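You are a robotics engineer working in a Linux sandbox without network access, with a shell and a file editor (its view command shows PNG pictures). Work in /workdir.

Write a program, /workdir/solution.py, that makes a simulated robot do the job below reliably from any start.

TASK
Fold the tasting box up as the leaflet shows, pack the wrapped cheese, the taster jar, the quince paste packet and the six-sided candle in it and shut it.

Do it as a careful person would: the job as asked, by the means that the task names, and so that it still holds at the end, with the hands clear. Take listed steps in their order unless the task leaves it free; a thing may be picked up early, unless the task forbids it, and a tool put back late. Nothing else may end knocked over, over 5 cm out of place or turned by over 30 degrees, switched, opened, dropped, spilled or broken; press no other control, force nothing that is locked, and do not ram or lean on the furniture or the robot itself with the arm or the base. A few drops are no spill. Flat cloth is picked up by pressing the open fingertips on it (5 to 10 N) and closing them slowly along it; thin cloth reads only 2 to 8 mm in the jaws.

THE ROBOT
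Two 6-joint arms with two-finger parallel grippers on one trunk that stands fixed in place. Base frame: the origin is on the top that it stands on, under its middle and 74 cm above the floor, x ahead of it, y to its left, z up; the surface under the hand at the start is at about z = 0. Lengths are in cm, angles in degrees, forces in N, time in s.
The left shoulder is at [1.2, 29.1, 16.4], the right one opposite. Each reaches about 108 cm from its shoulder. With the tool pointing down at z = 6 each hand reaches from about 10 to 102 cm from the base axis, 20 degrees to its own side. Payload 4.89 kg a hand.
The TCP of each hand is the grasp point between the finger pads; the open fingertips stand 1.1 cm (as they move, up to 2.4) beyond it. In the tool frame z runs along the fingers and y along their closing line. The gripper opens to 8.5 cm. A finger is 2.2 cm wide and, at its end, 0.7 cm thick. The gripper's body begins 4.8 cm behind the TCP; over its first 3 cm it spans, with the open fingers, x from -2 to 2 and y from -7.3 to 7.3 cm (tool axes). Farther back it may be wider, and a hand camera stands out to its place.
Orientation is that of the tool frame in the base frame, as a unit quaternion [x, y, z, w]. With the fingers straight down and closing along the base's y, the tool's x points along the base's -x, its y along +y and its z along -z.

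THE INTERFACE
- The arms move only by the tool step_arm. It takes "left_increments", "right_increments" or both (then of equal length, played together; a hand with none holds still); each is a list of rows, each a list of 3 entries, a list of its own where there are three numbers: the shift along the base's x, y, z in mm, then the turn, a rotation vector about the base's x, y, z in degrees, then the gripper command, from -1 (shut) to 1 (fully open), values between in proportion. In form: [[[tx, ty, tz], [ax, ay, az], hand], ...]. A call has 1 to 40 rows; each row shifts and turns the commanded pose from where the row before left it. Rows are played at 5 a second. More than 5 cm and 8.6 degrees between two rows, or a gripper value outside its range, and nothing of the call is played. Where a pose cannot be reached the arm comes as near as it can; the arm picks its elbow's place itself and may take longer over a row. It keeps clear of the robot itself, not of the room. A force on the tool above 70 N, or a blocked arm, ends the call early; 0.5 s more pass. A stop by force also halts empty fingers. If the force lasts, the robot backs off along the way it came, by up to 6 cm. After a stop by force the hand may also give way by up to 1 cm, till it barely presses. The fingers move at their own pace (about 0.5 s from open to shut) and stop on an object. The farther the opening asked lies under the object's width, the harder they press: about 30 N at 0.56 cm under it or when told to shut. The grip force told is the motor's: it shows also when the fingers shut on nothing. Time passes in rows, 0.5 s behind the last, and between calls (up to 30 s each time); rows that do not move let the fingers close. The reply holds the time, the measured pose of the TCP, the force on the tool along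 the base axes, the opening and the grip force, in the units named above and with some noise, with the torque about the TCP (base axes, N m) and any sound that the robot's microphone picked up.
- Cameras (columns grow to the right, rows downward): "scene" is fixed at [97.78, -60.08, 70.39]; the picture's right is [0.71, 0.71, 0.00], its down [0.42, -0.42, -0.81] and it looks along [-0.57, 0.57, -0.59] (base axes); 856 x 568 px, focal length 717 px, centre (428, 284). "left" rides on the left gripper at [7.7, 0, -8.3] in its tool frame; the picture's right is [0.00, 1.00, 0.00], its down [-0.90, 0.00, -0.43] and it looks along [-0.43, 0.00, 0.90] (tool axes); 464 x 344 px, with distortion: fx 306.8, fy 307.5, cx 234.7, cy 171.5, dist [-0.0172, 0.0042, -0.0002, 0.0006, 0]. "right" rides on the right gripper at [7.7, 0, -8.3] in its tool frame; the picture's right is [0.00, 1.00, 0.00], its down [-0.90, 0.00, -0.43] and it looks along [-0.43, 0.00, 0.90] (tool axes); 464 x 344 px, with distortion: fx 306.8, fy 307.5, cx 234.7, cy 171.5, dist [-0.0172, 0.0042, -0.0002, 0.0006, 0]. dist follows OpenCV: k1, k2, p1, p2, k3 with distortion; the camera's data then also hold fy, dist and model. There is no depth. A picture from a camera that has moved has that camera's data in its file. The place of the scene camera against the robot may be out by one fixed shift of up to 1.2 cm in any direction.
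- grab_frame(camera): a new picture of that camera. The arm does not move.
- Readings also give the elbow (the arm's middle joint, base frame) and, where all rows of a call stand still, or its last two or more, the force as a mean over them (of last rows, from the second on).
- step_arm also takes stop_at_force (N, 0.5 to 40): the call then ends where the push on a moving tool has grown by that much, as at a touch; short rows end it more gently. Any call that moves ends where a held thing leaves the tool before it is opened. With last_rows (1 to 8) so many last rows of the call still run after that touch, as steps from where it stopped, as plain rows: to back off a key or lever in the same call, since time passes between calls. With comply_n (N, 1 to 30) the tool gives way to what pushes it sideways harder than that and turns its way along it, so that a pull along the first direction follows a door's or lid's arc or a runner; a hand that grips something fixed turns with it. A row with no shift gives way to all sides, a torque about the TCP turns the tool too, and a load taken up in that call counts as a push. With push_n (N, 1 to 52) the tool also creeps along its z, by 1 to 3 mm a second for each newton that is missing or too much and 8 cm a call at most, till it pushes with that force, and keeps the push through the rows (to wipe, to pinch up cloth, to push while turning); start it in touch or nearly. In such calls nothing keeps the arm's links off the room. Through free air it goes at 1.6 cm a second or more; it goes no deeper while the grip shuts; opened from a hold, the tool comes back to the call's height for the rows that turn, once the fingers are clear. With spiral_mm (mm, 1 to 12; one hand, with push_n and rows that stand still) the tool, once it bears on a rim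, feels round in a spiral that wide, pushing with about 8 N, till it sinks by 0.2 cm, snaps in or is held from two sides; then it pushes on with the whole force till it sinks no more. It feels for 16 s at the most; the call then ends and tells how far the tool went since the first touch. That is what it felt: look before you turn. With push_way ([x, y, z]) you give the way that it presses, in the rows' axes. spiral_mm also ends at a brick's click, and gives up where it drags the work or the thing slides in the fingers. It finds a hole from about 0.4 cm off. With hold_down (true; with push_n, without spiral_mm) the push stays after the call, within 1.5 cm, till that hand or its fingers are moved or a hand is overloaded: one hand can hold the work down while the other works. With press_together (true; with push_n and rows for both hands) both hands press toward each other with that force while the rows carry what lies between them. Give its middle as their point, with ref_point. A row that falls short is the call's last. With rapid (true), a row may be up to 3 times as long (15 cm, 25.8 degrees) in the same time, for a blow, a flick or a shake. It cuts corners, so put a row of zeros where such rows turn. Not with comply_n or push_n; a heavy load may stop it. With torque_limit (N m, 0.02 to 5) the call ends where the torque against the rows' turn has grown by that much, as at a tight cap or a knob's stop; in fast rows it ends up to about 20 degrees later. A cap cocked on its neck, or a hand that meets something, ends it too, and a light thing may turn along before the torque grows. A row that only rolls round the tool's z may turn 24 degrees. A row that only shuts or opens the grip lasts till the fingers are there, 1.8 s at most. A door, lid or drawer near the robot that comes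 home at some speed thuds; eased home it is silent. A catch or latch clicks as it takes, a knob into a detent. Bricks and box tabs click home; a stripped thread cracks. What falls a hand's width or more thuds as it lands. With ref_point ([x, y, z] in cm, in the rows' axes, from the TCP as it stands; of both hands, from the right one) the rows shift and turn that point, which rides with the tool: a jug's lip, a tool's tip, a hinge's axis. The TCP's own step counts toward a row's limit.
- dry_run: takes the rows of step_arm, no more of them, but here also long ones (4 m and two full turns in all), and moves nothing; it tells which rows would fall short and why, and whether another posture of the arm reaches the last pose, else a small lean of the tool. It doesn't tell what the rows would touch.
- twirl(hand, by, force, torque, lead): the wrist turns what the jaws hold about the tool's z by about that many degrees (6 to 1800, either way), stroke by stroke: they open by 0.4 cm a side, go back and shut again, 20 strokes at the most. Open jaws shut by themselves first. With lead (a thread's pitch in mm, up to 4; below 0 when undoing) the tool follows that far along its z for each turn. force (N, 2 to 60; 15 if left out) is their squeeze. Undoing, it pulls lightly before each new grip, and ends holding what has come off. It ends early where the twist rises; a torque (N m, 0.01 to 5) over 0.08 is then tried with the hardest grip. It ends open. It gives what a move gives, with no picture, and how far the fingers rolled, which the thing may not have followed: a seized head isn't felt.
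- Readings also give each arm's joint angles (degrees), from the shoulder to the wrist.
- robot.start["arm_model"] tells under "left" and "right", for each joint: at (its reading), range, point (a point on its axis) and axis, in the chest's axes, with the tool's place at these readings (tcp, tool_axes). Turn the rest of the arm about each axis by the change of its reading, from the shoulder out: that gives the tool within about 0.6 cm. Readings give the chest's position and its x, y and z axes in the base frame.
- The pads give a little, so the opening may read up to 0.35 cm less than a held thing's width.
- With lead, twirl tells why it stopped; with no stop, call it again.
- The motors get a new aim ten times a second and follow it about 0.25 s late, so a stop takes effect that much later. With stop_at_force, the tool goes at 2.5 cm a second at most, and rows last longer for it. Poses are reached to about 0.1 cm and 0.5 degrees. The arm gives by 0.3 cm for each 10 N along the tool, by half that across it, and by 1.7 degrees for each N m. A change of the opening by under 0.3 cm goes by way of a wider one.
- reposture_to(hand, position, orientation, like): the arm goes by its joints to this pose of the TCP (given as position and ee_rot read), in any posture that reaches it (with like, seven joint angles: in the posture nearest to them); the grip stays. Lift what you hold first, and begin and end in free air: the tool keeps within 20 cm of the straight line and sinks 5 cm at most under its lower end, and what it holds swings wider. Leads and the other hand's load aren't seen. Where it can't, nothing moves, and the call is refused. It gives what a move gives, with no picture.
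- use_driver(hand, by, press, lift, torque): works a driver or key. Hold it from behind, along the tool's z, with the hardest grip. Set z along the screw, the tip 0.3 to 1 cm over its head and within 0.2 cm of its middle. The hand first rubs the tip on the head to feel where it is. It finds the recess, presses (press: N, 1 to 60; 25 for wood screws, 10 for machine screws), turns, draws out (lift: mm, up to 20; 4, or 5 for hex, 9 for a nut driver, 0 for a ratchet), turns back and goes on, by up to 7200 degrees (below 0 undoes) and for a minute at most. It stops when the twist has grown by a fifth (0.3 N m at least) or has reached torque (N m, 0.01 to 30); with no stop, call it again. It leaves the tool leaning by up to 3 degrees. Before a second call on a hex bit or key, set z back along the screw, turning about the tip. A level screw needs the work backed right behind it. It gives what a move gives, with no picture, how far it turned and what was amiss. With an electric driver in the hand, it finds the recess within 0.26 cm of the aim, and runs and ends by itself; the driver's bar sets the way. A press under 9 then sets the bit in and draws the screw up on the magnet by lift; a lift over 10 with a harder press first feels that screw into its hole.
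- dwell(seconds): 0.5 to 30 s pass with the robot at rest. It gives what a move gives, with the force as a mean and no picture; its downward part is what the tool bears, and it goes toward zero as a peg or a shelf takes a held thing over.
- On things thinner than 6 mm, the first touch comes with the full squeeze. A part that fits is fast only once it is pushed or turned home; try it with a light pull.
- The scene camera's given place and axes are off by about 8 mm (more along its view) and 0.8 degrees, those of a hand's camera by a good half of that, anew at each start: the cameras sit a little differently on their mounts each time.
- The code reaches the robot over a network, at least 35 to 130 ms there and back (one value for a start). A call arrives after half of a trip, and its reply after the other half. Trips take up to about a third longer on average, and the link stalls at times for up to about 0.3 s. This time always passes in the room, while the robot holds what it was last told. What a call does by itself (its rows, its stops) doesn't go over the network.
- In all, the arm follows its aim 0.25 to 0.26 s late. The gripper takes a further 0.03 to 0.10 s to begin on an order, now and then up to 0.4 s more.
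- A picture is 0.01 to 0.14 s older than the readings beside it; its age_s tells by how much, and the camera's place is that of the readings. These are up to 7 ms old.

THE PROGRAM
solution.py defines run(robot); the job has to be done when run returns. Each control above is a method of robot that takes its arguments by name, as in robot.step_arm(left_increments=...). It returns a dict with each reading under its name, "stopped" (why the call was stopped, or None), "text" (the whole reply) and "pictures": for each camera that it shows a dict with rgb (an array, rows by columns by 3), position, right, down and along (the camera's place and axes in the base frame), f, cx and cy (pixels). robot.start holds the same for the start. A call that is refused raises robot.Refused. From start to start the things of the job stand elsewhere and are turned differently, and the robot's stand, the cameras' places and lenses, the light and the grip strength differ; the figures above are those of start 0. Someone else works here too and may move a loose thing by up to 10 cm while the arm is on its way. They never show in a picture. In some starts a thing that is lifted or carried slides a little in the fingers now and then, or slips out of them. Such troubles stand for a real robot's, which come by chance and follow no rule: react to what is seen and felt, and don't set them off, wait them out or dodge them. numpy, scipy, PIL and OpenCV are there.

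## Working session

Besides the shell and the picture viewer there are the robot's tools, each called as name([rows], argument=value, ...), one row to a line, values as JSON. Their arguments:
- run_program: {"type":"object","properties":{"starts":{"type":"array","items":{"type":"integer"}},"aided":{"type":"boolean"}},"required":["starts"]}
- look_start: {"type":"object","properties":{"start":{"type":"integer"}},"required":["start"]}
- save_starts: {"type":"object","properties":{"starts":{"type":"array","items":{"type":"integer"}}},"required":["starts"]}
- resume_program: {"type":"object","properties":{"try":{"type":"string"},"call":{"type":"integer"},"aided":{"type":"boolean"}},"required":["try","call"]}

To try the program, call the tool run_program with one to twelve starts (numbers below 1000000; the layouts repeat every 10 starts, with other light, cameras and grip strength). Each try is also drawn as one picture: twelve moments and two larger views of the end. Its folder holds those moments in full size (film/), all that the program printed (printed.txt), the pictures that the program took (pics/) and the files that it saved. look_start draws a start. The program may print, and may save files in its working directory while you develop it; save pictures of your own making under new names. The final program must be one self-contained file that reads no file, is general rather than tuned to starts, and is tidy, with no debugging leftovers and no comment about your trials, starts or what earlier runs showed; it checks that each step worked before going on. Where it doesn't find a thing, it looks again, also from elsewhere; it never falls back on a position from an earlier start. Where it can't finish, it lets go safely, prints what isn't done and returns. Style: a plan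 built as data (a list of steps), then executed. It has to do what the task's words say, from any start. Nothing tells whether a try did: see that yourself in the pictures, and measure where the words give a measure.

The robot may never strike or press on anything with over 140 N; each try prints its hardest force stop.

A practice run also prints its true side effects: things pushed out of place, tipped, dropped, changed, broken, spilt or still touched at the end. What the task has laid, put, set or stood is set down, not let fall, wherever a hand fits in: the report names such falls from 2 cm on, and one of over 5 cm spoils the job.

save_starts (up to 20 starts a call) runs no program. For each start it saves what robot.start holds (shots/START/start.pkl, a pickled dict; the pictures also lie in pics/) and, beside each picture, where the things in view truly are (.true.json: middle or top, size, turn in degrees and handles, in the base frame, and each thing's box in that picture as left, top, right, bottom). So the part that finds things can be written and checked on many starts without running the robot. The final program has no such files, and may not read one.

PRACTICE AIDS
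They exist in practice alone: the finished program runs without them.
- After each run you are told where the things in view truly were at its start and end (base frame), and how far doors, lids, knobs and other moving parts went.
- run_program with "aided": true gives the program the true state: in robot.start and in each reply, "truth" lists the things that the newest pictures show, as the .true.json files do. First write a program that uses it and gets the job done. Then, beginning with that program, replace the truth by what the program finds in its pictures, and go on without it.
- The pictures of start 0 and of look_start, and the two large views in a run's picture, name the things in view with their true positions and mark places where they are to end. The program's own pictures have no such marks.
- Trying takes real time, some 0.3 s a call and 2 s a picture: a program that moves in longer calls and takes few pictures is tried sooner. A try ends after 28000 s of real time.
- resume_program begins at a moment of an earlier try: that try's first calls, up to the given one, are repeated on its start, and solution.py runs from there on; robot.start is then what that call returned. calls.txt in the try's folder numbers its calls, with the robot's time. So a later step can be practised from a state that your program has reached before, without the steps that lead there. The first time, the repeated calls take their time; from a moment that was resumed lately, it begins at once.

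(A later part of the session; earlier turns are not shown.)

```bash
cd /workdir && cat src/f_steps.py
```

```text
# ---------------------------------------------------------------- the steps, in the box's frame

class Crease:
    """Hand poses at a crease: u runs outward from it, z up and s along it."""

    def __init__(self, at, out, along=(0, 0)):
        self.at, self.out, self.along = (np.array([*v, 0.]) for v in (at, out, along))

    def pose(self, u, z, s, lean, inner, camera, w):
        across = self.out * cosd(lean) - UP * sind(lean)
        return tip_pose(self.at + u * self.out + z * UP + s * self.along + inner * across,
                        -UP * cosd(lean) - self.out * sind(lean), camera, w)

    def edgewise(self, u, z, lean, camera):
        """Shut fingers with the tip of their narrow inner side at u, z."""
        return self.pose(u, z, 0, lean, FINGER / 2, camera * self.out, 0.)

    def astride(self, u, z, w, lean=0., s=0.):
        """Fingers that open across the crease, with the tip of the inner pad at u, z, s."""
        return self.pose(u, z, s, lean, w / 2, self.along, w)


def shape(poses):
    return np.array([hand_balls(pose.p, pose.R[:, 0], pose.R[:, 2], pose.w) for pose in poses])


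def leaving_room(helps, way, states=(), apart=1.5):
    """Those ways of a second hand that keep clear of the first hand's way, the table and the box in some states."""
    B, radii = np.array([shape(some) for some in helps]), RADII[HAND]
    slabs = [slab for angles in states for slab in box_slabs(NOWHERE, angles)]
    fits = ((gap(B[:, :, None], radii, shape(way), radii).min((1, 2)) > apart)
            & ((np.minimum(slab_gap(B, slabs), B[..., 2]) - radii)[..., ~FINGERS[HAND]].min((1, 2)) > .3))
    return [some for some, fit in zip(helps, fits) if fit]


def helpers(tips, way, states, leans=(12, 30), apart=1.5):
    """The ways in which a second hand can have its fingertips on one of some points."""
    hows = product(leans, tips, range(0, 360, 45), range(0, 360, 90))
    return leaving_room([[leaning(tip, lean, *how)] for lean, tip, *how in hows], way, states, apart)


class Step:
    """A piece of work on the box, as a rule by one hand while the other holds the box down."""
    leaves = {}             # the angles that it leaves panels at
    passes = ()             # other angles on the way there
    accepts = {}            # the ranges that those must then lie in
    rests = [(x, y, 0) for x in (-5, 5) for y in (-6, 9)]       # points that must lie on the table

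    def prepare(self, before):
        self.before, self.after = before, {**before, **self.leaves}
        self.states = [before, *({**before, **angles} for angles in self.passes), self.after]
        corners = [panel_corners(angles) for angles in self.states]
        self.sweep = Footprint(self.states, [name for name in PANELS if np.ptp([c[name] for c in corners], axis=0).max() > 1])
        self.footprint = Footprint(self.states)
        self.tall = [slab for angles in self.states for slab in box_slabs(NOWHERE, angles) if slab[0][2] > 6]
        self.options = list(self.variants())

    def do(self, job, choice):
        job.take_up(self, choice)
        self.start(job, choice)
        self.work(job, choice.hand, choice.how, choice)
        job.room.angles = dict(self.after)
        job.let_go(choice.hand, other(choice.hand))

    def start(self, job, choice):
        job.hold_down(other(choice.hand), choice.helps[0][0])
        job.locate(self.accepts)

    def done(self, room):
        return all(low <= room.angles.get(name, 0) <= high for name, (low, high) in self.accepts.items())


class Fold(Step):
    """Lifts a panel by its edge and folds it far over, so that it springs back to where it belongs."""

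    def __init__(self, panel, at, length, top, rest, holds):
        self.name, self.panel = f'fold up the {panel}', panel
        self.crease, self.length, self.top, self.holds = Crease(at, PANELS[panel].out), length, top, holds
        self.leaves, self.passes, self.accepts = {panel: rest}, [{panel: top - 4}], {panel: (rest - 12, rest + 20)}
        if PANELS[panel].parent == 'lid':
            self.rests = [(x, y, 0) for x in (-5, 5) for y in (3, 29)]
        else:
            self.leaves.update({name: -35 for name in PANELS if PANELS[name].parent == panel})

    def behind(self, r, angle, camera):
        """The fingertips on the panel's outer face, r from the crease."""
        lean = np.interp(angle, [30, 60, 100, 150], [0, 12, 12, 0])
        off = np.interp(angle, [0, 70], [0, CARD / 2])
        return self.crease.edgewise(r * cosd(angle) + off * sind(angle), r * sind(angle) + off * (1 - cosd(angle)), lean, camera)

    def variants(self):
        for camera in (1, -1):
            way = [self.crease.edgewise(self.length + 1.2, z, 0, camera) for z in (8, 0)]
            way += [self.behind(self.length - 1.1, angle, camera) for angle in (60, self.top)]
            yield Variant(camera, [Part(way, helpers(self.holds, way, self.states, (12, 27, 42)))])

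    def work(self, job, hand, camera, choice):
        L, inner = self.length, self.length - 1.1

        def beside(z):
            return self.crease.edgewise(L + .7, z, 0, camera)

        job.go(hand, beside(8), beside(.7))
        floor = job.feel_table(hand, beside(0))
        r = L - .4
        if job.room.angles.get(self.panel, 0) < 20:
            r = L - job.bear_on(hand, self.crease.edgewise(L, floor, 0, camera), -self.crease.out, 14.5)
            job.go(hand, *(self.behind(r, angle, camera) for angle in steps(3, 27, 3)))
            job.go(hand, beside(r * sind(27)), beside(.5), beside(floor))
            r += .1
        job.go(hand, self.crease.edgewise(r, floor, 0, camera), speed=.5, still=2)
        job.go(hand, *(self.behind(np.interp(angle, [30, 70], [r, inner]), angle, camera)
                       for angle in [*steps(3, 30, 3), *steps(34, self.top, 5)]), still=3)
        aim = self.top
        for _ in range(3):
            tip = job.tip(hand) - self.crease.at
            short = self.top - 2 - np.degrees(np.arctan2(tip[2] - CARD / 2, tip @ self.crease.out - FINGER / 2))
            if short < 1.5 or self.top < 150:
                break
            aim += short
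            job.go(hand, self.behind(inner, aim, camera), still=3)
        job.go(hand, *(self.behind(inner, angle, camera) for angle in steps(self.top, 50, 10)),
               self.crease.edgewise(L, 8, 0, camera))


class TuckEar(Step):
    """Sweeps an ear far into the box with one finger while the other backs the side wall."""

    def __init__(self, side, end):
        self.panel = f'{SIDE_NAME[side]} {END_NAME[end]} ear'
        self.name, self.side, self.end = f'tuck in the {self.panel}', side, end
        self.leaves, self.passes, self.accepts = {self.panel: 85}, [{self.panel: 20}], {self.panel: (60, 120)}

    def way(self, camera):
        crease = Crease((self.side * SIDE_X, self.end * EAR_Y), (self.side, 0), (0, self.end * camera))
        spots = []
        for angle in steps(-70, 90, 10):
            off = 1.1 * abs(sind(angle)) + .5 * cosd(angle) + CARD / 2
            spots.append((-2.8 * sind(angle) + off * cosd(angle) + .45, 2.8 * cosd(angle) + off * sind(angle)))
        spots += [(-2.2, 0), (-2.8, -1), (-2.8, -2.4), (-2.8, -3.7)]
        way = [crease.astride(u, 2.3, 3., s=s * camera) for u, s in spots]
        return [moved(way[0], 6 * UP)] + way

    def variants(self):
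        for camera in (1, -1):
            way = self.way(camera)[:2] + self.way(camera)[6::5]
            yield Variant(camera, [Part(way, helpers([(-3 * self.side, -3 * self.end, CARD)], way, self.states))])

    def work(self, job, hand, camera, choice):
        way = self.way(camera)
        job.go(hand, *way[:2])
        job.go(hand, *way[2:], speed=.8, still=2)
        job.go(hand, *way[-2:-6:-1], moved(way[-5], 6 * UP))


class Raise(Step):
    """Takes a chain of panels by its side edge and turns it about its first crease."""

    def __init__(self, panel, r, edge, load, turns, rest, hold):
        self.name, self.panel, self.r, self.edge, self.load = f'raise the {panel}', panel, r, edge, load
        self.turns, self.hold = turns, hold
        self.leaves, self.passes = {panel: rest}, [{panel: 45}, {panel: max(turns)}]
        self.accepts = {panel: (rest - 16, 60)}

    def at(self, angle, side, camera, out=0., up=0.):
        panel = PANELS[self.panel]
        tip = [side * (self.edge + FINGER / 2 + out), panel.at[1] + panel.out[1] * self.r * cosd(angle), self.r * sind(angle) + up]
        return tip_pose(tip, -UP, camera * X)

    def variants(self):
        for how in product((RIGHT, LEFT), (1, -1)):
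            way = [self.at(0, *how, 1, 8)] + [self.at(angle, *how, 1) for angle in (0, 45, max(self.turns))]
            yield Variant(how, [Part(way, helpers([self.hold], way, self.states))])

    def work(self, job, hand, how, choice):
        first = max(0, job.room.angles.get(self.panel, 0) - 4)
        job.go(hand, self.at(first, *how, .7, 8), self.at(first, *how, .7, .7))
        floor = 0 if first > 2 else job.feel_table(hand, self.at(0, *how, .7))
        depth = job.bear_on(hand, self.at(first * (first > 2), *how, 0, floor), -how[0] * X, self.load)
        for first, last in zip([first + 1, *self.turns], self.turns):
            job.go(hand, *(self.at(angle, *how, -depth) for angle in steps(first, last, 30 / self.r)), still=3)
            if last > 45 and job.force(hand)[0] * how[0] < 1:
                raise Trouble(f'the {self.panel} slipped off the fingers')
        job.go(hand, self.at(last, *how, 1.5), self.at(last, *how, 1.5, 5))


class RollFront(Step):
    """Rolls the inner wall over the ears and down; the other hand then presses its tabs home."""
    name = 'roll the inner wall over and click its tabs home'
    leaves = {'front wall': 90, 'wall top': 90, 'inner wall': 90, 'right side': 89, 'left side': 89,
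              'right front ear': 90, 'left front ear': 90}
    accepts = {'front wall': (80, 100)}

    @staticmethod
    def way(camera):
        crease = Crease((2.5 * camera, FRONT_Y), (0, -1), (camera, 0))
        way = [crease.astride(12.5, 9, 4, 25), crease.astride(11.5, 5, 4, 25)]
        way += [crease.astride(8.7 * cosd(angle) + .7 * sind(angle), 8.7 * sind(angle), 4, 25) for angle in steps(35, 90, 5)]
        for angle in steps(5, 180, 5):
            u = np.interp(angle, [0, 90, 180], [0, -.2, -.62]) - 3.4 * sind(angle) + CARD / 2 * cosd(angle)
            z = 5.45 + 3.4 * cosd(angle) + CARD / 2 * sind(angle)
            lean = np.interp(angle, [90, 135, 170], [25, 10, 0])
            outer = .17 + np.interp(angle, [75, 105], [.7, 0])
            way.append(crease.astride(u, z, 4 if angle < 60 else max(1, (outer - u) / cosd(lean)), lean))
        return way

    def variants(self):
        for camera in (1, -1):
            way = self.way(camera)
            key, tops = [way[i] for i in (0, 1, 13, 31, -1)], [(-x * camera, -9.35, 5.8) for x in (6, 7.5)]
            yield Variant(camera, [Part(key, helpers([(0, 3, CARD)], key, self.states)),
                                   Part(way[-1:], helpers(tops, way[-1:], [self.after], (15, 30, 45), .5))])

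    def work(self, job, hand, camera, choice):
        way, second, top = self.way(camera), other(hand), choice.helps[1][0]
        job.go(hand, *way[:14])
        job.go(hand, *way[14:], still=3)
        job.room.angles = dict(self.after)
        job.let_go(second)
        job.bring({second: placed(job.room.place, moved(top, 3 * UP))}, stay=hand)
        job.go(second, moved(top, 1.3 * UP))
        job.arms.heard.clear()
        job.arms.touch(second, -2 * UP, 5)
        for force in (10, 18, 28, 40):
            job.arms.press(second, -UP, force)
        clicks = job.arms.heard.count('click')
        job.arms.back_off(second, 4 * UP)
        job.go(hand, moved(way[-1], w=4), still=2)
        job.go(hand, moved(way[-1], 7 * UP, 4))
        if clicks < 2:
            print(f'heard {clicks} of two tabs click')


class Pack(Step):
    """Sets a thing down in a quarter of the tray, with the fingers across that quarter's diagonal."""

    def __init__(self, thing, side, end):
        self.name, self.thing = f'pack the {thing}', thing
        self.slots = [np.array([3.7 * side, 3.7 * end, -45 * side * end + spin]) for spin in (0, 180)]

    def variants(self):
        for slot in self.slots:
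            grip = placed(slot, grasp(self.thing))
            yield Variant(slot, [Part([moved(grip, 10 * UP), grip], None)])

    def do(self, job, choice):
        job.pack(self)

    def done(self, room):
        return self.thing in room.packed


def lid_point(wall, lid, a, n=0., x=0.):
    """The point a along the lid from its hinge and n off its outer face."""
    both = wall + lid
    return np.array([x, BACK_Y + WALL * cosd(wall) + a * cosd(both) + n * sind(both),
                     CARD / 2 + WALL * sind(wall) + a * sind(both) - n * cosd(both)])


class LiftLid(Step):
    """Pinches a wing and lifts the lid by it till the back wall stands."""
    name = 'lift the lid'
    leaves, passes, accepts = {'back wall': 44}, [{'back wall': 88}], {'back wall': (28, 70)}

    @staticmethod
    def at(angle, side, camera, w=0., back=0.):
        pose = leaning(lid_point(angle, 0, 11, -1.8, side * WING_X), 40 - .9 * angle, 90, camera)
        return moved(pose, -back * pose.R[:, 2], w)

    def variants(self):
        for how in product((RIGHT, LEFT), (0, 180)):
            way = [self.at(5, *how, 3, 8)] + [self.at(angle, *how) for angle in (0, 45, 88)] + [self.at(45, *how, 3, 6)]
            yield Variant(how, [Part(way, None)])

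    def start(self, job, choice):
        pass

    def work(self, job, hand, how, choice):
        first = max(0, job.room.angles['back wall'] + job.room.angles.get('lid', 0) * .7)
        job.go(hand, self.at(first, *how, 3, 8), self.at(first, *how, 3))
        job.pinch(hand, 'the wing')
        job.go(hand, *(self.at(angle, *how) for angle in [*steps(first, 88, 5), *steps(83, 45, 5)]))
        job.go(hand, self.at(45, *how, 3), still=2)
        job.go(hand, self.at(45, *how, 3, 6))


class BendLid(Step):
    """Pushes the lid forward from behind to break in its hinge; the other hand keeps the box from sliding."""
    name = 'bend the lid forward'
    leaves, accepts = {'back wall': 46, 'lid': 27}, {'lid': (12, 60)}
    passes = [{'back wall': 90}, {'back wall': 90, 'lid': 55}]
    PATH = np.array([(22, 0, 3), (35, 5, 1), (60, 7, 1), (89, 10, .9), (89, 55, .9)])        # back wall, lid, off the lid

    def at(self, t, azimuth, roll):
        wall, lid, off = (np.interp(t, range(5), column) for column in self.PATH.T)
        return leaning(lid_point(wall, lid, 16.5, off), np.interp(wall + lid, [40, 100, 140], [50, 35, 20]), azimuth, roll)

    def variants(self):
        for how in product((90, 55, 125), range(0, 360, 90)):
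            way = [moved(self.at(0, *how), 4 * Y + 4 * UP)] + [self.at(t, *how) for t in (0, 2, 3, 4)]
            yield Variant(how, [Part(way, helpers([(0, -11.3, 2.5)], way, self.states[2:3], (20, 35)))])

    def start(self, job, choice):
        job.go(other(choice.hand), moved(choice.helps[0][0], 8 * UP - Y), moved(choice.helps[0][0], -Y), choice.helps[0][0])

    def work(self, job, hand, how, choice):
        job.go(hand, choice.ways[0][0], *(self.at(t, *how) for t in steps(0, 4, .1)), still=2)
        job.go(hand, *(self.at(t, *how) for t in steps(4, 1.5, .2)), moved(self.at(1.5, *how), 4 * Y + 2 * UP))
        job.go(other(hand), moved(choice.helps[0][0], -2 * Y), moved(choice.helps[0][0], 6 * UP - 2 * Y))


class Shut(Step):
    """One open hand brings back wall and lid home as a corner; the other tucks the flap in behind the front wall."""
    name = 'shut the box'
    leaves = {'back wall': 90, 'lid': 91, 'flap': 88, 'right back ear': 90, 'left back ear': 90}
    passes, accepts = [{'back wall': 90, 'lid': 45}], {'back wall': (82, 98), 'lid': (84, 99)}
    MEET = [(-11.5, 12.5), (-9.8, 10.5), (-8.3, 9.5), (-7.4, 9.3)]                      # the tucking fingertips' y, z
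    TUCK = [(72, -7.6, 8.3), (76, -7.9, 7.3), (79, -8.2, 6.8), (81, -8.4, 6.6)]         # the lid's angle and y, z

    @staticmethod
    def corner(lid, camera, swing, back=-.1):
        """One fingertip on the upright back wall and the other on the lid."""
        leans = np.arange(0, 80, .1)
        lean = leans[np.abs((OPEN * sind(leans) - 1.8) * sind(lid) - (OPEN * cosd(leans) - .25) * cosd(lid)).argmin()]
        along = -UP * cosd(lean) - Y * sind(lean)
        tip = np.array([0, 9.9 + back - OPEN / 2 * cosd(lean), 3.8 + OPEN / 2 * sind(lean)])
        return tip_pose(tip - FINGER / 2 * sind(abs(swing)) * along, along * cosd(swing) + X * sind(swing),
                        camera * (X * cosd(swing) - along * sind(swing)), OPEN)

    def variants(self):
        spots = [(-16, 13), (-16, 13), self.MEET[-1], self.TUCK[-1][1:]]
        tucks = [[leaning((0, y, z), 55, *how) for y, z in spots] for how in product((270, 240, 300), (90, 270))]
        for swing, camera in product((0, -30, 30), (1, -1)):
            way = [self.corner(40, camera, swing, 13)] + [self.corner(lid, camera, swing) for lid in (40, 68, 81)]
            yield Variant((camera, swing), [Part(way, leaving_room(tucks, way, apart=0))])

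    def start(self, job, choice):
        job.go(other(choice.hand), choice.helps[0][0])

    def work(self, job, hand, how, choice):
        second, waiting = other(hand), choice.helps[0][0]

        def tuck(y, z):
            return placed(job.room.place, moved(waiting, (y + 16) * Y + (z - 13) * UP))

        job.go(hand, self.corner(40, *how, 13))
        job.go(hand, *(self.corner(lid, *how) for lid in (40, 50, 60, 68)), speed=1, still=2)
        job.arms.go(second, *(tuck(y, z) for y, z in self.MEET), speed=.7, still=2)
        for lid, y, z in self.TUCK:
            job.arms.play({hand: [placed(job.room.place, self.corner(lid, *how))], second: [tuck(y, z)]}, speed=.4, still=2)
        job.arms.go(second, tuck(-16, 10))
        for lid in (85, 88, 91, 93):
            job.go(hand, self.corner(lid, *how), speed=.4, still=3)
            if job.force(hand)[2] > 8 and lid < 91:
                job.go(hand, self.corner(60, *how), self.corner(40, *how), self.corner(40, *how, 13), speed=1.5)
                raise Trouble('the flap or a wing did not go in')
        job.go(hand, moved(self.corner(93, *how), 2 * Y + 6 * UP), speed=1)


PLAN = [
    *(Fold(f'{SIDE_NAME[side]} side', (side * SIDE_X, 0), 5.36, 164, 85, [(-x * side, y, CARD) for x in (4, 2) for y in (-3.5, 3.5)])
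      for side in (RIGHT, LEFT)),
    TuckEar(RIGHT, FRONT), TuckEar(LEFT, FRONT),
    Raise('front wall', r=9.5, edge=8.69, load=8, turns=[85], rest=45, hold=(0, 3, CARD)),
    RollFront(),
    TuckEar(RIGHT, BACK), TuckEar(LEFT, BACK),
    Raise('back wall', r=19, edge=13.25, load=6, turns=[88, 1], rest=6, hold=(0, -1, CARD)),
    *(Fold(f'{SIDE_NAME[side]} wing', (side * WING_X, 25), 4.55, 167, 90, [(-x * side, y, CARD) for x in (3.5, 1.5) for y in (21, 28)])
      for side in (RIGHT, LEFT)),
    Fold('flap', (0, FLAP_Y), 4.44, 107, 56, [(0, 21, CARD)]),
    Pack('cheese', RIGHT, FRONT), Pack('jar', RIGHT, BACK), Pack('quince paste', LEFT, BACK), Pack('candle', LEFT, FRONT),
    LiftLid(), BendLid(), Shut(),
]
```

```bash
cd /workdir && cat src/g_job.py
```

```text
# ---------------------------------------------------------------- doing the job

CAMERAS = (*HANDS, 'scene')
SPREADS = {'base': 4, 'back wall': 10, 'lid': 8, 'flap': 8}        # how far resting angles may be off; others: 3
DRAG = .68                                                         # the blank follows a fingertip on it by this share


class Job:
    """The robot at work: looking, getting about, and what the steps have in common."""

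    def __init__(self, robot):
        self.robot, self.arms, self.room = robot, Arms(robot), Room()
        self.fixes = {camera: np.zeros(6) for camera in CAMERAS}
        self.in_touch = set()

    # ---- getting about

    def balls_of(self, hand):
        return arm_balls(hand, [self.arms.pose(hand)])[0]

    def clear_at(self, hand, poses, second=None):
        """How clear an arm would be at some poses of all that is known, and of the second arm's balls."""
        B, clear = self.room.clear_at(hand, poses, self.room.slabs(self.room.things, box=True))
        return clear if second is None else np.fmin(clear, gap(B, RADII, second, RADII))

    def travel(self, hand, goal):
        """Takes a hand to a pose through free air; tells whether there was a way."""
        for _ in range(3):
            start = self.arms.pose(hand)
            if np.linalg.norm(start.p - goal.p) < .4 and np.linalg.norm(start.R - goal.R) < .03:
                break
            for room in (2.2, 1., .2):
                path = self.room.route(hand, start, goal, self.balls_of(other(hand)), max(start.w, goal.w), room)
                if path is not None:
                    break
            else:
                return False
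            q = np.vstack([np.linspace(a, b, 2 + int(np.abs(b - a).max() / 6))[1:] for a, b in zip(path, path[1:])])
            self.arms.go(hand, *(Pose(p, R, goal.w) for p, R in zip(*tool_at(hand, q))), speed=4.5, still=2)
            self.arms.settle(hand)
        if self.arms.aim[hand].w != goal.w:
            self.arms.shift(hand, 0, goal.w, still=2)
        return np.linalg.norm(self.arms.pose(hand).p - goal.p) < .4

    def make_way(self, hand, poses):
        """Moves an arm aside, if need be, so that the other hand can go to some poses."""
        q = np.array([joints(other(hand), pose.p, pose.R) for pose in (self.arms.pose(other(hand)), *poses)])
        q = q[np.isfinite(q).all(1)]
        q = np.vstack([q[:1], *(np.linspace(a, b, 6)[1:] for a, b in zip(q, q[1:]))])
        wanted = balls(other(hand), q, np.full(len(q), OPEN))
        if gap(wanted, RADII, self.balls_of(hand), RADII).min() > 5:
            return
        now = joints(hand, *self.arms.pose(hand)[:2])
        q = np.array([(a, b, c, b + c, 90, now[5]) for a in range(-90, 31, 15) for b in (-30, -15, 0, 15) for c in (70, 90, 110)])
        B, clear = self.room.clearance(hand, q, np.full(len(q), OPEN), self.room.slabs(box=True))
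        apart = gap(B[:, None], RADII, wanted, RADII).min(1)
        cost = np.linalg.norm((q - now)[:, :3], axis=1) - 8 * np.minimum(apart, 14) + 999 * (clear < 3)
        if not any(self.travel(hand, Pose(*tool_at(hand, q[i]), self.arms.aim[hand].w)) for i in np.argsort(cost)[:4]):
            raise Trouble(f'the {hand} arm cannot make way')

    def bring(self, goals, stay=None):
        """Takes hands to poses in free air; an arm that is in the way moves aside, unless it has to stay."""
        left = dict(goals)
        for _ in range(3):
            for hand in [*left, *left]:
                if hand in left and self.travel(hand, left[hand]):
                    del left[hand]
            if not left:
                return
            hand = next(iter(left))
            if other(hand) == stay:
                break
            self.make_way(other(hand), [moved(left[hand], 8 * UP), left[hand]])
            left = {hand: goals[hand], **goals}
        raise Trouble('there is no way for the arms')

    def above(self, hand, pose, heights, second=None):
        """A pose raised by the first of some heights at which it is well clear."""
        poses = [moved(pose, height * UP) for height in heights]
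        return poses[np.minimum(self.clear_at(hand, poses, second), 2.4).argmax()]

    def go(self, hand, *way, **options):
        """Moves along poses of the box's frame."""
        return self.arms.go(hand, *(placed(self.room.place, pose) for pose in way), **options)

    def tip(self, hand):
        pose = self.arms.pose(hand)
        return take(self.room.place, pose.p + tip_length(pose.w) * pose.R[:, 2])

    def force(self, hand):
        return self.arms.force(hand) @ turn(self.room.place[2])

    def let_go(self, *hands):
        """Lifts hands off the box, and on to where their cameras overlook it."""
        for hand in hands:
            if hand in self.in_touch:
                self.arms.back_off(hand, 7 * UP)
                self.in_touch.remove(hand)
            self.arms.settle(hand)
            self.travel(hand, self.above(hand, self.arms.aim[hand], (10, 6, 3, 0), self.balls_of(other(hand))))

    def retreat(self):
        """After trouble: opens the fingers a little and draws them back along themselves."""
        for hand in HANDS:
            pose = self.arms.pose(hand)
            if hand not in self.in_touch and pose.p[2] < 22:
                self.arms.settle(hand)
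                self.arms.shift(hand, 0, min(OPEN, pose.w + 1.5) if self.arms.last[hand + '_grasp_force'] > 5 and pose.w > .15 else None)
                self.arms.back_off(hand, -6 * pose.R[:, 2])
        self.let_go(*HANDS)

    # ---- looking

    def look(self, *cameras):
        poses = {hand: self.arms.pose(hand) for hand in HANDS}
        return [View(camera, self.robot.grab_frame(camera=camera)['pictures'][camera], poses, self.fixes) for camera in cameras]

    def look_at(self, hand, point, azimuth, height=31):
        """A view of a point by a hand's camera, as near as can be from the side of an azimuth."""
        hows = np.array(list(product((0, 20, 35), range(-180, 180, 20), range(-120, 121, 20))))
        poses = [leaning(point + height * UP + 11 * heading(azimuth + side) + height * sind(lean) * heading(azimuth + towards),
                         lean, azimuth + towards, side - towards, OPEN) for lean, towards, side in hows]
        cost = 3 * hows[:, 0] + np.abs(hows[:, 2]) + 999 * (self.clear_at(hand, poses) < 3)
        if cost.min() > 999:
            return []
        self.make_way(other(hand), [poses[cost.argmin()]])
        self.bring({hand: poses[cost.argmin()]})
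        return self.look(hand)

    def look_round(self, azimuths):
        """Views from high up, with the hands turned to each of some azimuths."""
        views = []
        for azimuth in azimuths:
            self.bring({hand: Pose(np.array([34, 27, 45]) * MIRROR[hand], tool(-UP, -heading(azimuth) * MIRROR[hand]), OPEN)
                        for hand in HANDS})
            views += self.look(*HANDS)
        return views + self.look('scene')

    def search(self, views, pattern, cell, yaws, near=None, within=13):
        """The score and place of a pattern, near a place or anywhere on the table."""
        middle, half = (near[:2], within) if near is not None else (self.room.table[0][:2], np.abs(turn(self.room.table[0][2])[:2, :2]) @ self.room.table[1])
        area = np.column_stack([middle - half, middle + half]).ravel()
        return match(views, pattern, area, cell, yaws, lambda spots: self.room.inside(spots) > -1)

    def find_leaflet(self, views):
        score, place = self.search(views, leaflet_pattern(), 1, range(0, 360, 4))
        if score > .3:
            self.room.leaflet = self.search(views, leaflet_pattern(), .5, place[2] + np.arange(-6, 7), place, 3)[1]
        return score > .3

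    def find_thing(self, name, views, near=None):
        """Looks for a thing away from the other ones; tells whether it was found."""
        thing, room = THINGS[name], self.room
        others = room.thing_circles(set(room.things) - {name})
        pattern = thing_pattern(thing, .25)
        middle, half = (near[:2], 13) if near is not None else (room.table[0][:2], np.abs(turn(room.table[0][2])[:2, :2]) @ room.table[1])

        def allowed(spots):
            return (room.inside(spots) > 0) & (np.linalg.norm(spots[..., None, :] - others[:, :2], axis=-1) > 4).all(-1)

        area = np.column_stack([middle - half, middle + half]).ravel()
        score, place = match(views, pattern, area, .5, np.arange(0, thing.period, 15), allowed)
        area = np.column_stack([place[:2] - 1, place[:2] + 1]).ravel()
        score, place = match(views, thing_pattern(thing, .1), area, .1, place[2] + np.arange(-12, 13, 3) * (thing.period > 15))
        if score > .25:
            room.things[name] = place
        return score > .25

    def survey(self):
        """Finds the table and all on it, and sets the cameras' mounts right by the blank's outline."""
        room = self.room
        views = self.look('scene')
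        self.arms.play({hand: [self.above(hand, moved(self.arms.aim[hand], -self.arms.aim[hand].p[2] * UP), (45, 40, 35))] for hand in HANDS})
        for azimuths in ((90, 20, -50, -125, -175), (-150, -90, -15, 55, 120)):
            views += self.look_round(azimuths)
            room.table = find_table(views)
            score, place = self.search(views, box_pattern({}), 1, range(-180, 180, 4))
            if score < .5:
                continue
            room.place = fit_box(views, place, {}, {}, (2, 1, .5, .3), CAMERAS).place
            if all([self.find_leaflet(views)] + [self.find_thing(name, views) for name in ('candle', 'cheese', 'quince paste', 'jar')]):
                break
        if room.place is None:
            raise Trouble('the box was not found')
        for hand, (y, side) in product(HANDS, ((-8, 80), (22, -80))):
            point = put(room.place, y * Y)
            home = SHOULDER * MIRROR[hand] - point
            views += self.look_at(hand, point, np.degrees(np.arctan2(home[1], home[0])) + side)
        room.place = fit_box(views, room.place, {}, {}, (1, .5, .3, .3), CAMERAS).place

    def measure(self, views, unsure):
        """Fits the box's place and angles to some views; tells whether they show enough of it."""
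        room = self.room
        loose = {name: SPREADS.get(name, 3) for name in [*room.angles, *unsure, *['base'] * ('back wall' in room.angles)]}
        place, angles = search_box(views, room.inside, room.place, room.angles, loose, unsure)
        fit = fit_box(views, place, angles, loose)
        if fit.share < .25 or fit.count < 30 or max(fit.doubt['x'], fit.doubt['y'], fit.doubt['yaw'] / 4) > .15:
            return False
        room.place, room.angles = fit.place, fit.angles
        return True

    def locate(self, unsure=()):
        """Finds the box's place and angles anew; hands that are free look from elsewhere if need be."""
        views = self.look(*CAMERAS)
        for hand, azimuth in [(None, 0), *product([hand for hand in HANDS if not self.in_touch], (90, 270))]:
            views += self.look_at(hand, put(self.room.place, 5 * Y), azimuth) if hand else []
            if self.measure(views, list(unsure)):
                return
        raise Trouble('the box cannot be seen well enough')

    # ---- what the steps have in common

    def take_up(self, step, choice):
        """Brings the hands near to where a step begins and finds the box from there."""
        place, hand, second = self.room.place, choice.hand, other(choice.hand)
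        way = [placed(place, pose) for pose in choice.ways[0]]
        goals = {}
        if choice.helps[0]:
            seat = placed(place, choice.helps[0][0])
            goals[second] = self.above(second, seat, (8, 6, 4) if seat.p[2] < 9 else (0, 3))
            near = np.vstack(arm_balls(second, [seat, goals[second]]))
        else:
            self.make_way(second, way)
            near = np.vstack([self.balls_of(second)] * 2)
        poses = [moved(way[0], height * UP) for height in (12, 8, 4, 0)]
        clear = np.minimum(*(self.clear_at(hand, poses, some) for some in np.split(near, 2)))
        goals[hand] = poses[np.minimum(clear, 2.4).argmax()]
        self.bring(goals)
        self.locate(step.accepts)
        if np.abs((self.room.place - place) * [1, 1, .4]).max() > 1.5:
            raise Trouble('the box has moved')
        self.bring(goals)

    def hold_down(self, hand, seat):
        self.go(hand, moved(seat, 1.4 * UP))
        if not self.arms.touch(hand, -2.5 * UP):
            raise Trouble('the holding hand felt no card')
        self.in_touch.add(hand)
        self.arms.press(hand, -UP, 48, hold_down=True, comply_n=2)

    def feel_table(self, hand, pose):
        """The height to ask of fingertips, now just over a pose, so that they brush the table."""
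        self.arms.touch(hand, placed(self.room.place, moved(pose, -.4 * UP)).p - self.arms.aim[hand].p)
        z = self.tip(hand)[2]
        floor = z - .1 if z > -.15 else .02
        self.go(hand, moved(pose, floor * UP))
        return floor

    def bear_on(self, hand, pose, inward, load):
        """Presses fingers on the card's edge, which a pose just touches; gives how far past it they aim."""
        depth = load / 35
        for _ in range(7):
            self.go(hand, moved(pose, depth * inward), speed=.4, still=3)
            lack = load + self.force(hand) @ inward
            if -2.5 < lack < .1 * load:
                return depth
            depth += min(.3, (lack + .5) / 30)
        raise Trouble("the fingers did not get a purchase on the card's edge")

    def pinch(self, hand, what):
        self.arms.shift(hand, 0, 0, still=4)
        if not .1 < self.arms.width(hand) < .8:
            raise Trouble(f'the fingers missed {what}')

    # ---- moving the box and the things

    def stroke(self, goal):
        """Slides the box towards a goal: by a side wall, or by a fingertip on it while it is flat."""
        room = self.room
        walls = [side for side in (RIGHT, LEFT) if room.angles.get(f'{SIDE_NAME[side]} side', 0) > 70]
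        move = goal - room.place
        if walls:
            grips = [leaning((side * 9.3, y, 3.4), lean, *how, 2.4) for lean in (0, 20, 38) for side in walls
                     for y in (0, -5, 5) for how in product((90, 270), (0, 180))]
        else:
            grips = [leaning((0, y, CARD), lean, *how) for lean in (5, 22, 40) for y in (0, 5)
                     for how in product(range(0, 360, 45), range(0, 360, 90))]
            move = move * [1, 1, 0] * min(1 / DRAG, 14 / np.linalg.norm(move[:2]))
        hand, grip, part = room.best_stroke(grips, move)
        self.make_way(other(hand), [placed(room.place + t * part * move, moved(grip, up * UP)) for t in (0, .5, 1) for up in (0, 12)])
        self.bring({hand: self.above(hand, placed(room.place, grip), (14, 10, 7))})
        self.locate()
        self.bring({hand: placed(room.place, moved(grip, 7 * UP))})
        way = [placed(room.place + t * move, grip) for t in steps(0, part, .02)]
        if walls:
            self.go(hand, grip)
            self.pinch(hand, 'the side wall')
            self.arms.go(hand, *(moved(pose, w=0) for pose in way[::2] + way[-1:]), speed=1, still=2)
            self.arms.shift(hand, 0, grip.w, still=2)
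            room.place = room.place + part * move
        else:
            self.go(hand, moved(grip, 1.4 * UP))
            self.arms.touch(hand, -2.5 * UP)
            self.arms.press(hand, -UP, 12)
            self.arms.shift(hand, part * move, speed=.8, push_n=12, push_way=[0, 0, -1])
            room.place = room.place + DRAG * part * move
        self.in_touch.add(hand)
        self.let_go(hand)
        self.locate()

    def slide(self, goal):
        room = self.room
        for name, near in zip(list(room.things), room.slide_gaps(goal[None], room.thing_circles(room.things))[0] < 1.5):
            if near:
                self.park(name, goal)
        for _ in range(7):
            left = (goal - room.place) * [1, 1, .4 if room.angles else 0]
            if np.abs(left).max() < .8:
                break
            self.stroke(goal)

    def carry(self, name, goals, floor, leans):
        """Takes a thing to one of some goals; tells whether a hand could reach both."""
        room, arms, period = self.room, self.arms, THINGS[name].period
        for _ in range(4):
            found = room.best_carry(name, goals, leans)
            if not found:
                return False
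            hand, grip, start, goal = found
            self.make_way(other(hand), [placed(place, moved(grip, up * UP)) for place in (start, goal) for up in (14, 0, 8)])
            self.bring({hand: self.above(hand, placed(start, moved(grip, w=OPEN)), (15, 12, 10))})
            if not self.find_thing(name, self.look(hand), start):
                self.seek(name)
            elif np.linalg.norm((room.things[name] - start)[:2]) < 1.5:
                break
        else:
            raise Trouble(f'the {name} does not stay put')
        start = np.array([*room.things[name][:2], start[2] + (room.things[name][2] - start[2] + period / 2) % period - period / 2])
        wide, tight = moved(grip, w=min(OPEN, grip.w + 2)), moved(grip, w=grip.w - 1)
        arms.go(hand, placed(start, moved(wide, 4 * UP)))
        if arms.go(hand, placed(start, wide), speed=.5, stop_at_force=6):
            raise Trouble(f'the fingers came down on something by the {name}')
        arms.go(hand, placed(start, tight), still=4)
        del room.things[name]
        try:
            self.check_held(hand, name, grip.w)
            arms.shift(hand, 8 * UP)
            self.check_held(hand, name, grip.w)
            arrived = self.travel(hand, placed(goal, moved(tight, 8 * UP)))
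            self.check_held(hand, name, grip.w)
            start, floor = (goal, floor) if arrived else (start, 0)
            arms.go(hand, placed(start, moved(tight, (floor + 1.5) * UP)))
            arms.touch(hand, -2.2 * UP)
            self.check_held(hand, name, grip.w)
            arms.shift(hand, 0, grip.w + 1, still=3)
            arms.back_off(hand, 8 * UP)
        finally:
            room.things[name] = start
        return arrived

    def check_held(self, hand, name, width):
        if abs(self.arms.width(hand) - width) > .75:
            raise Trouble(f'the {name} is not in the fingers')

    def seek(self, name):
        """Looks for a thing that is not where it was, from farther and farther off."""
        room = self.room
        near = room.things.get(name)
        if near is not None:
            hand = HANDS[int(near[1] < 0)]
            if self.find_thing(name, self.look_at(hand, near * [1, 1, 0], 180, 36) + self.look('scene'), near):
                return
        if not self.find_thing(name, self.look_round((90, 20, -50, -125))):
            raise Trouble(f'the {name} was not found')

    def park(self, name, goal, hands=HANDS):
        """Sets a thing down out of the box's way, where an upright hand can take it again."""
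        goals = self.room.free_places(name, goal, hands)
        if not len(goals) or not self.carry(name, goals, 0, (0, 20, 35)):
            raise Trouble(f'the {name} cannot be moved to a better place')

    def pack(self, step):
        room, name = self.room, step.thing
        if name not in room.things:
            self.seek(name)
        goals = np.array([[*put(room.place, slot * [1, 1, 0])[:2], room.place[2] + slot[2]] for slot in step.slots])
        if not self.carry(name, goals, CARD, [0]):
            self.park(name, room.place, [hand for hand in HANDS if room.clear_at(hand, [placed(goal, grasp(name)) for goal in goals], room.slabs())[1].max() > TIGHT])
            if not self.carry(name, goals, CARD, [0]):
                raise Trouble(f'no hand can pack the {name}')
        del room.things[name]
        room.packed.add(name)
        self.let_go(min(HANDS, key=lambda hand: self.arms.pose(hand).p[2]))

    def arrange(self, coming):
        """The way to do the next step; the box is slid and things are put aside if they have to be."""
        room, step, slides = self.room, coming[0], 0
        for _ in range(8):
            loose = [name for name in room.things if name != getattr(step, 'thing', None)]
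            choice, bare = room.choose(step, loose), room.choose(step, [])
            if not slides and (not bare or bare.score < ROOMY) or not bare and slides < 3:
                slides += 1
                goal = room.better_place(coming, steps(-60, 60, 7.5)) if room.angles else room.better_place(coming[:1], [0])
                if goal is not None:
                    self.slide(goal)
            elif choice:
                return choice
            elif bare and loose:
                self.park(min(loose, key=lambda name: (room.choose(step, [name]) or (0,))[0]), room.place)
        raise Trouble('there is no room for it')

    def do(self, coming):
        """Does the first of the coming steps and checks it; tells whether it came off in a few tries."""
        step = coming[0]
        for _ in range(4):
            try:
                step.do(self, self.arrange(coming))
                self.locate(step.accepts)
                if step.done(self.room):
                    return True
                print(f'{step.name}: it did not stay')
            except Trouble as trouble:
                print(f'{step.name}: {trouble}')
                self.retreat()
                self.locate(step.accepts)
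        return False


def run(robot):
    angles = {}
    for step in PLAN:
        step.prepare(angles)
        angles = step.after
    job, coming = Job(robot), list(PLAN)
    try:
        job.survey()
        while coming and job.do(coming):
            del coming[0]
    except (Trouble, robot.Refused) as trouble:
        print(trouble)
    if coming:
        job.retreat()
        print('Not done: ' + '; '.join(step.name for step in coming))
```

```bash
cd /workdir && cat dev/mock1.py dev/why.py dev/brief.py dev/vt.py dev/t5.py
```

```text
"""Kinematic dry run of src/*.py with an oracle in place of the cameras."""
import sys,pickle,json,glob,time,os
os.environ['OMP_NUM_THREADS']=os.environ['OPENBLAS_NUM_THREADS']='1'
exec(compile(''.join(open(f).read() for f in sorted(glob.glob('/workdir/src/*.py'))),'/tmp/all.py','exec'))
open('/tmp/all.py','w').write(''.join(open(f).read() for f in sorted(glob.glob('/workdir/src/*.py'))))
np.set_printoptions(precision=1,suppress=True,linewidth=200)
L=pickle.load(open('/workdir/dev/layouts.pkl','rb'))
for k,c in {0:(17.7,1.6,88),1:(16.2,-2.5,92),9:(17.9,1.4,89),2:(-16,8,90),3:(-26,14,90),4:(-21,11,90),6:(-21,14,90),7:(-21,13,90)}.items(): L[k]['leaflet']=np.array([*put(c,[0,-9.65,0])[:2],c[2]])
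class Mock:
    class Refused(Exception): pass
    def __init__(s,k):
        s.start=pickle.load(open(f'/workdir/shots/{k}/start.pkl','rb')); s.s={a:b for a,b in s.start.items() if a!='pictures'}; s.s['text']=''; s.job=None; s.worst={}; s.calls=0
    def step_arm(s,**kw):
        s.s=dict(s.s,stopped=None,text=''); n=set(); s.calls+=1; P={}
        for h in HANDS:
            rows=kw.get(h+'_increments'); P[h]=[]
            if rows is None: continue
            n.add(len(rows)); json.dumps(rows); total=np.zeros(3)
            if 'stop_at_force' in kw and kw['stop_at_force']<5.5: rows=rows[:max(1,len(rows)*55//100)]; s.s['stopped']=f'row {len(rows)} as much as was asked'
            for d,a,g in rows:
                assert np.linalg.norm(d)<=50 and np.linalg.norm(a)<=8.6 and -1<=g<=1,(d,a,g)
                total+=d
                s.s[h+'_position']=list(np.array(s.s[h+'_position'])+np.array(d)/10); r=Rotation.from_rotvec(a,degrees=True)*Rotation.from_quat(s.s[h+'_ee_rot']); s.s[h+'_ee_rot']=list(r.as_quat()); s.s[h+'_grip_width']=4.25*(g+1)
                P[h].append(Pose(np.array(s.s[h+'_position']),r.as_matrix(),4.25*(g+1)))
        assert len(n)==1 and 1<=max(n)<=40; s.s['clock']+=.2*max(n)+.65
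        if 'push_n' in kw: s.s['text']='heard: click'
        B={}
        for h in HANDS:
            p=P[h] or [Pose(np.array(s.s[h+'_position']),Rotation.from_quat(s.s[h+'_ee_rot']).as_matrix(),s.s[h+'_grip_width'])]
            B[h],c=Room().clear_at(h,p,leaflet_slabs(s.leaflet))
            if P[h]: s.note('room '+h,c.min())
        s.note('arms',gap(B['left'],RADII,B['right'],RADII).min()+1)
        return s.s
    def note(s,what,v):
        if not v>.3 and v<s.worst.get(what,9): s.worst[what]=round(float(v),1)
class Dry(Job):
    def look(s,*c): return []
    def survey(s):
        s.arms.play({hand: [s.above(hand, moved(s.arms.aim[hand], -s.arms.aim[hand].p[2] * UP), (45, 40, 35))] for hand in HANDS})
        s.look_round((90, 20, -50, -125, -175))
        r=s.room; d=L[s.k]; r.table,r.leaflet,r.place,r.things=d['table'],d['leaflet'],d['place'].copy(),dict(d['things'])
        for hand, (y, side) in product(HANDS, ((-8, 80), (22, -80))):
            point = put(r.place, y * Y); home = SHOULDER * MIRROR[hand] - point
            s.look_at(hand, point, np.degrees(np.arctan2(home[1], home[0])) + side)
    def travel(s,hand,goal):
        t=time.time(); ok=Job.travel(s,hand,goal)
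        if not ok and os.environ.get('V'): print('       no route',hand,joints(hand,*s.arms.pose(hand)[:2]),joints(hand,*goal[:2]),'other',joints(other(hand),*s.arms.pose(other(hand))[:2]),s.arms.pose(other(hand)).p,s.arms.pose(hand).p,s.clear_at(hand,[s.arms.pose(hand)],s.balls_of(other(hand))),'->',goal.p,s.clear_at(hand,[goal]),s.clear_at(hand,[goal],s.balls_of(other(hand))),round(time.time()-t,1))
        return ok
    def retreat(s): raise SystemExit('retreat')
    def measure(s,*a): return True
    def find_thing(s,*a): return True
    def bear_on(s,hand,pose,inward,load): s.go(hand,pose); return .4
    def force(s,h): return np.array([5*np.sign(s.tip(h)[0]),0,0])
    def pinch(s,h,w): s.arms.shift(h,0,0)
    def check_held(s,*a): pass
    def stroke(s,goal):
        a=s.room.place; Job.stroke(s,goal); print('     stroke',a,'->',s.room.place,'goal',goal)
    def park(s,name,*a):
        b=s.room.things[name]; Job.park(s,name,*a); print('     park',name,b,'->',s.room.things[name])
    def arrange(s,coming):
        c=Job.arrange(s,coming); s.c=c; return c
    def do(s,coming):
        t=time.time(); s.n=0; ok=Job.do(s,coming); print(f'  {coming[0].name[:26]:26} {s.c.hand} {s.c.score:.1f} t={s.arms.last["clock"]:.0f} cpu {time.time()-t:.0f}',s.robot.worst or '',flush=True); s.robot.worst={}; return ok
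if __name__=='__main__':
    t=time.time(); angles={}
    for step in PLAN: step.prepare(angles); angles=step.after
    print('prepare',round(time.time()-t,1),[[len(p.helps or ()) for v in s.options for p in v.parts] for s in PLAN])
    for k in map(int,sys.argv[1:]):
        print('==',k); r=Mock(k); r.leaflet=L[k]['leaflet']; j=Dry(r); j.k=k; j.survey(); print('survey',round(r.s['clock']),r.worst); r.worst={}; coming=list(PLAN)
        try:
            while coming and j.do(coming): del coming[0]
        except Trouble as e: print('TROUBLE',e)
        print('left',len(coming),'calls',r.calls)
exec(open('/workdir/dev/mock1.py').read().split("if __name__")[0])
angles={}
for step in PLAN: step.prepare(angles); angles=step.after
def room(k,i,place=None):
    r=Room(); d=L[k]; r.table,r.leaflet,r.place,r.things=d['table'],d['leaflet'],d['place'].copy() if place is None else np.array(place,float),dict(d['things']); r.angles=PLAN[i].before; return r
def parts(hand,poses,slabs):
    p,R,w=map(np.array,zip(*poses)); q=joints(hand,p,R); B=balls(hand,q,w)
    d=dict(joint=np.minimum(q - JOINT_RANGE[:, 0], JOINT_RANGE[:, 1] - q)/3,table=(B[..., 2] - RADII)[..., 2:-8],mast=gap(B, RADII, MAST[:, :3], MAST[:, 3])[:,None],self=gap(B[..., OUTER, :], RADII[OUTER], B[..., ROOT, :], RADII[ROOT])[:,None],slab=(slab_gap(B, slabs) - RADII)[...,2:])
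    if np.isnan(q).any(): return 'unreach'
    n=min(d,key=lambda n:d[n].min()); return f'{n}{tuple(map(int,np.unravel_index(d[n].argmin(),d[n].shape)))}={d[n].min():.1f}'
def why(r,i,things=()):
    st=PLAN[i]; here=r.place[None]; sl=r.slabs(things); print(st.name,'rests',r.inside(put(r.place,st.rests)).min().round(1),'sweep',st.sweep.gaps(here,r.fixed_circles()).min().round(1))
    for v in st.options:
        print(' ',v.how,end=': ')
        for h in HANDS:
            for p in v.parts: print(h[0],parts(h,[placed(r.place,x) for x in p.way],sl),'help',r.best_help(h,here,p,sl,st.tall,0,4)[0].round(1),end='; ')
        print()
import sys,re
out=[]
for l in sys.stdin:
    m=re.match(r'  (\S.{25}) (left|right) ([\d.]+) t=(\d+) cpu (\d+) ?(.*)',l)
    if m: out.append(f"{m[2][0].upper()}{m[3]}"+(f"(cpu{m[5]})" if int(m[5])>3 else '')+m[6]); t=m[4]
    elif l.startswith('prepare'): pass
    elif l.startswith('left'): print(' '.join(out),'|',l.strip(),'t',t,flush=True); out=[]
    else: out.append('<'+re.sub(r'\s+',' ',re.sub(r'goal.*','',l.strip()))[:110]+'>')
print(' '.join(out))
import sys,pickle,time
for f in ('src/a_geometry.py','src/c_box.py','src/d_sight.py'): exec(open(f).read())
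np.set_printoptions(precision=2,suppress=True,linewidth=200)
def true_place(T):
    b=T['tasting box']; A=[];B=[]
    for n,y in (('tasting box',0),('tasting box lid',24.1),('tasting box lid flap',35.44),('tasting box back wall',12.3),('tasting box front wall',-12.35),('tasting box wall top',-15.31),('tasting box inner wall',-18.3)):
        if n in T: A.append(y);B.append(T[n]['centre'][:2])
    k=np.polyfit(A,np.array(B),1); return np.array([*k[1],np.degrees(np.arctan2(-k[0][0],k[0][1]))])
def load(k):
    pics,T=pickle.load(open(f'runs/036_start{k}/survey.pkl','rb')); fixes={c:np.zeros(6) for c in MOUNT_ERROR}
    return [View(p['cam'],p,{h:Pose(*v) for h,v in p['poses'].items()},fixes) for p in pics],T,fixes
if __name__=='__main__':
  acc=[]
  for k in range(10):
    V,T,fixes=load(k); tp=true_place(T); t0=time.time()
    if k==5: V=V[:12]; tp=np.array([48.5,-5.1,3.4])
    f=fit_box(V,tp+[.7,-.7,1],{},{},(2,1,.5,.3,.3),tuple(fixes))
    print(k,f.place-tp,np.array(list(f.doubt.values())),round(f.share,2),f.count,fixes['left'],fixes['right'],round(time.time()-t0,1))
    s=.05; P=np.stack([*np.meshgrid(np.arange(-16,16,s),np.arange(-23,39,s),indexing='ij')],-1); P=put(f.place,np.concatenate([P,P[...,:1]*0+.3],-1))
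    for v in V[12:16]:
        px,ok=v.project(P); ok2=cv2.resize(v.shows(P[::8,::8])[1].astype('u1'),ok.shape[::-1],interpolation=0)>0
        I=cv2.remap(v.rgb,px[...,0].astype('f4'),px[...,1].astype('f4'),2); acc.append((I*(ok&ok2)[...,None]).astype('f4') if not acc else 0); 
        if len(acc)==1: S=acc[0]*0; N=np.zeros(ok.shape)
        S+=I*(ok&ok2)[...,None]; N+=ok&ok2
  I=(S/np.maximum(N,1)[...,None])[:,:,::-1].clip(0,255).astype('u1').copy(); cv2.imwrite('v/blank.png',I)
  for p in PANELS.values(): cv2.polylines(I,[((np.array(p.outline)[:,::-1]+[23,16])/s*16).astype('i4')],True,(0,0,255),1,cv2.LINE_AA,4)
  cv2.imwrite('v/a.png',I)
exec(open('dev/vt.py').read().split("if __name__")[0])
N={'cheese':'wrapped cheese','jar':'taster jar','quince paste':'quince paste packet','candle':'six-sided candle'}
for k in range(10):
    V,T,fixes=load(k); tp=true_place(T); t0=time.time(); V=V[:12]
    s,pl=match(V,box_pattern({}),(0,80,-50,60),1,range(-180,180,4)); 
    f=fit_box(V,pl,{},{},(2,1,.5,.3),tuple(fixes))
    tb,hf=find_table(V); C=put(tb,np.array([[*hf,0],[*-hf,0]])); area=(*np.sort(C[:,0]),*np.sort(C[:,1]))
    print(k,round(s,2),pl-tp,f.place-tp,'table',np.array(area),round(tb[2],1),round(time.time()-t0,1))
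    on=lambda P,m=0:(np.abs(take(tb,np.dstack([P,P[...,0]*0]))[...,:2])<hf-m).all(-1)
    s,lf=match(V,leaflet_pattern(),area,1,range(-180,180,4),on); L=T.get('leaflet')
    print('   leaflet',round(s,2),put(lf,[0,9.65,0])[:2],lf[2],L and (L['centre'][:2],L['yaw']),round(time.time()-t0,1),end=' ')
    for n,th in THINGS.items():
        s,p=match(V,thing_pattern(th,.25),area,.5,np.arange(0,th.period,15),on); print(n[:3],round(s,2),p[:2]-T[N[n]]['centre'][:2],end=' ')
    print(round(time.time()-t0,1))
```

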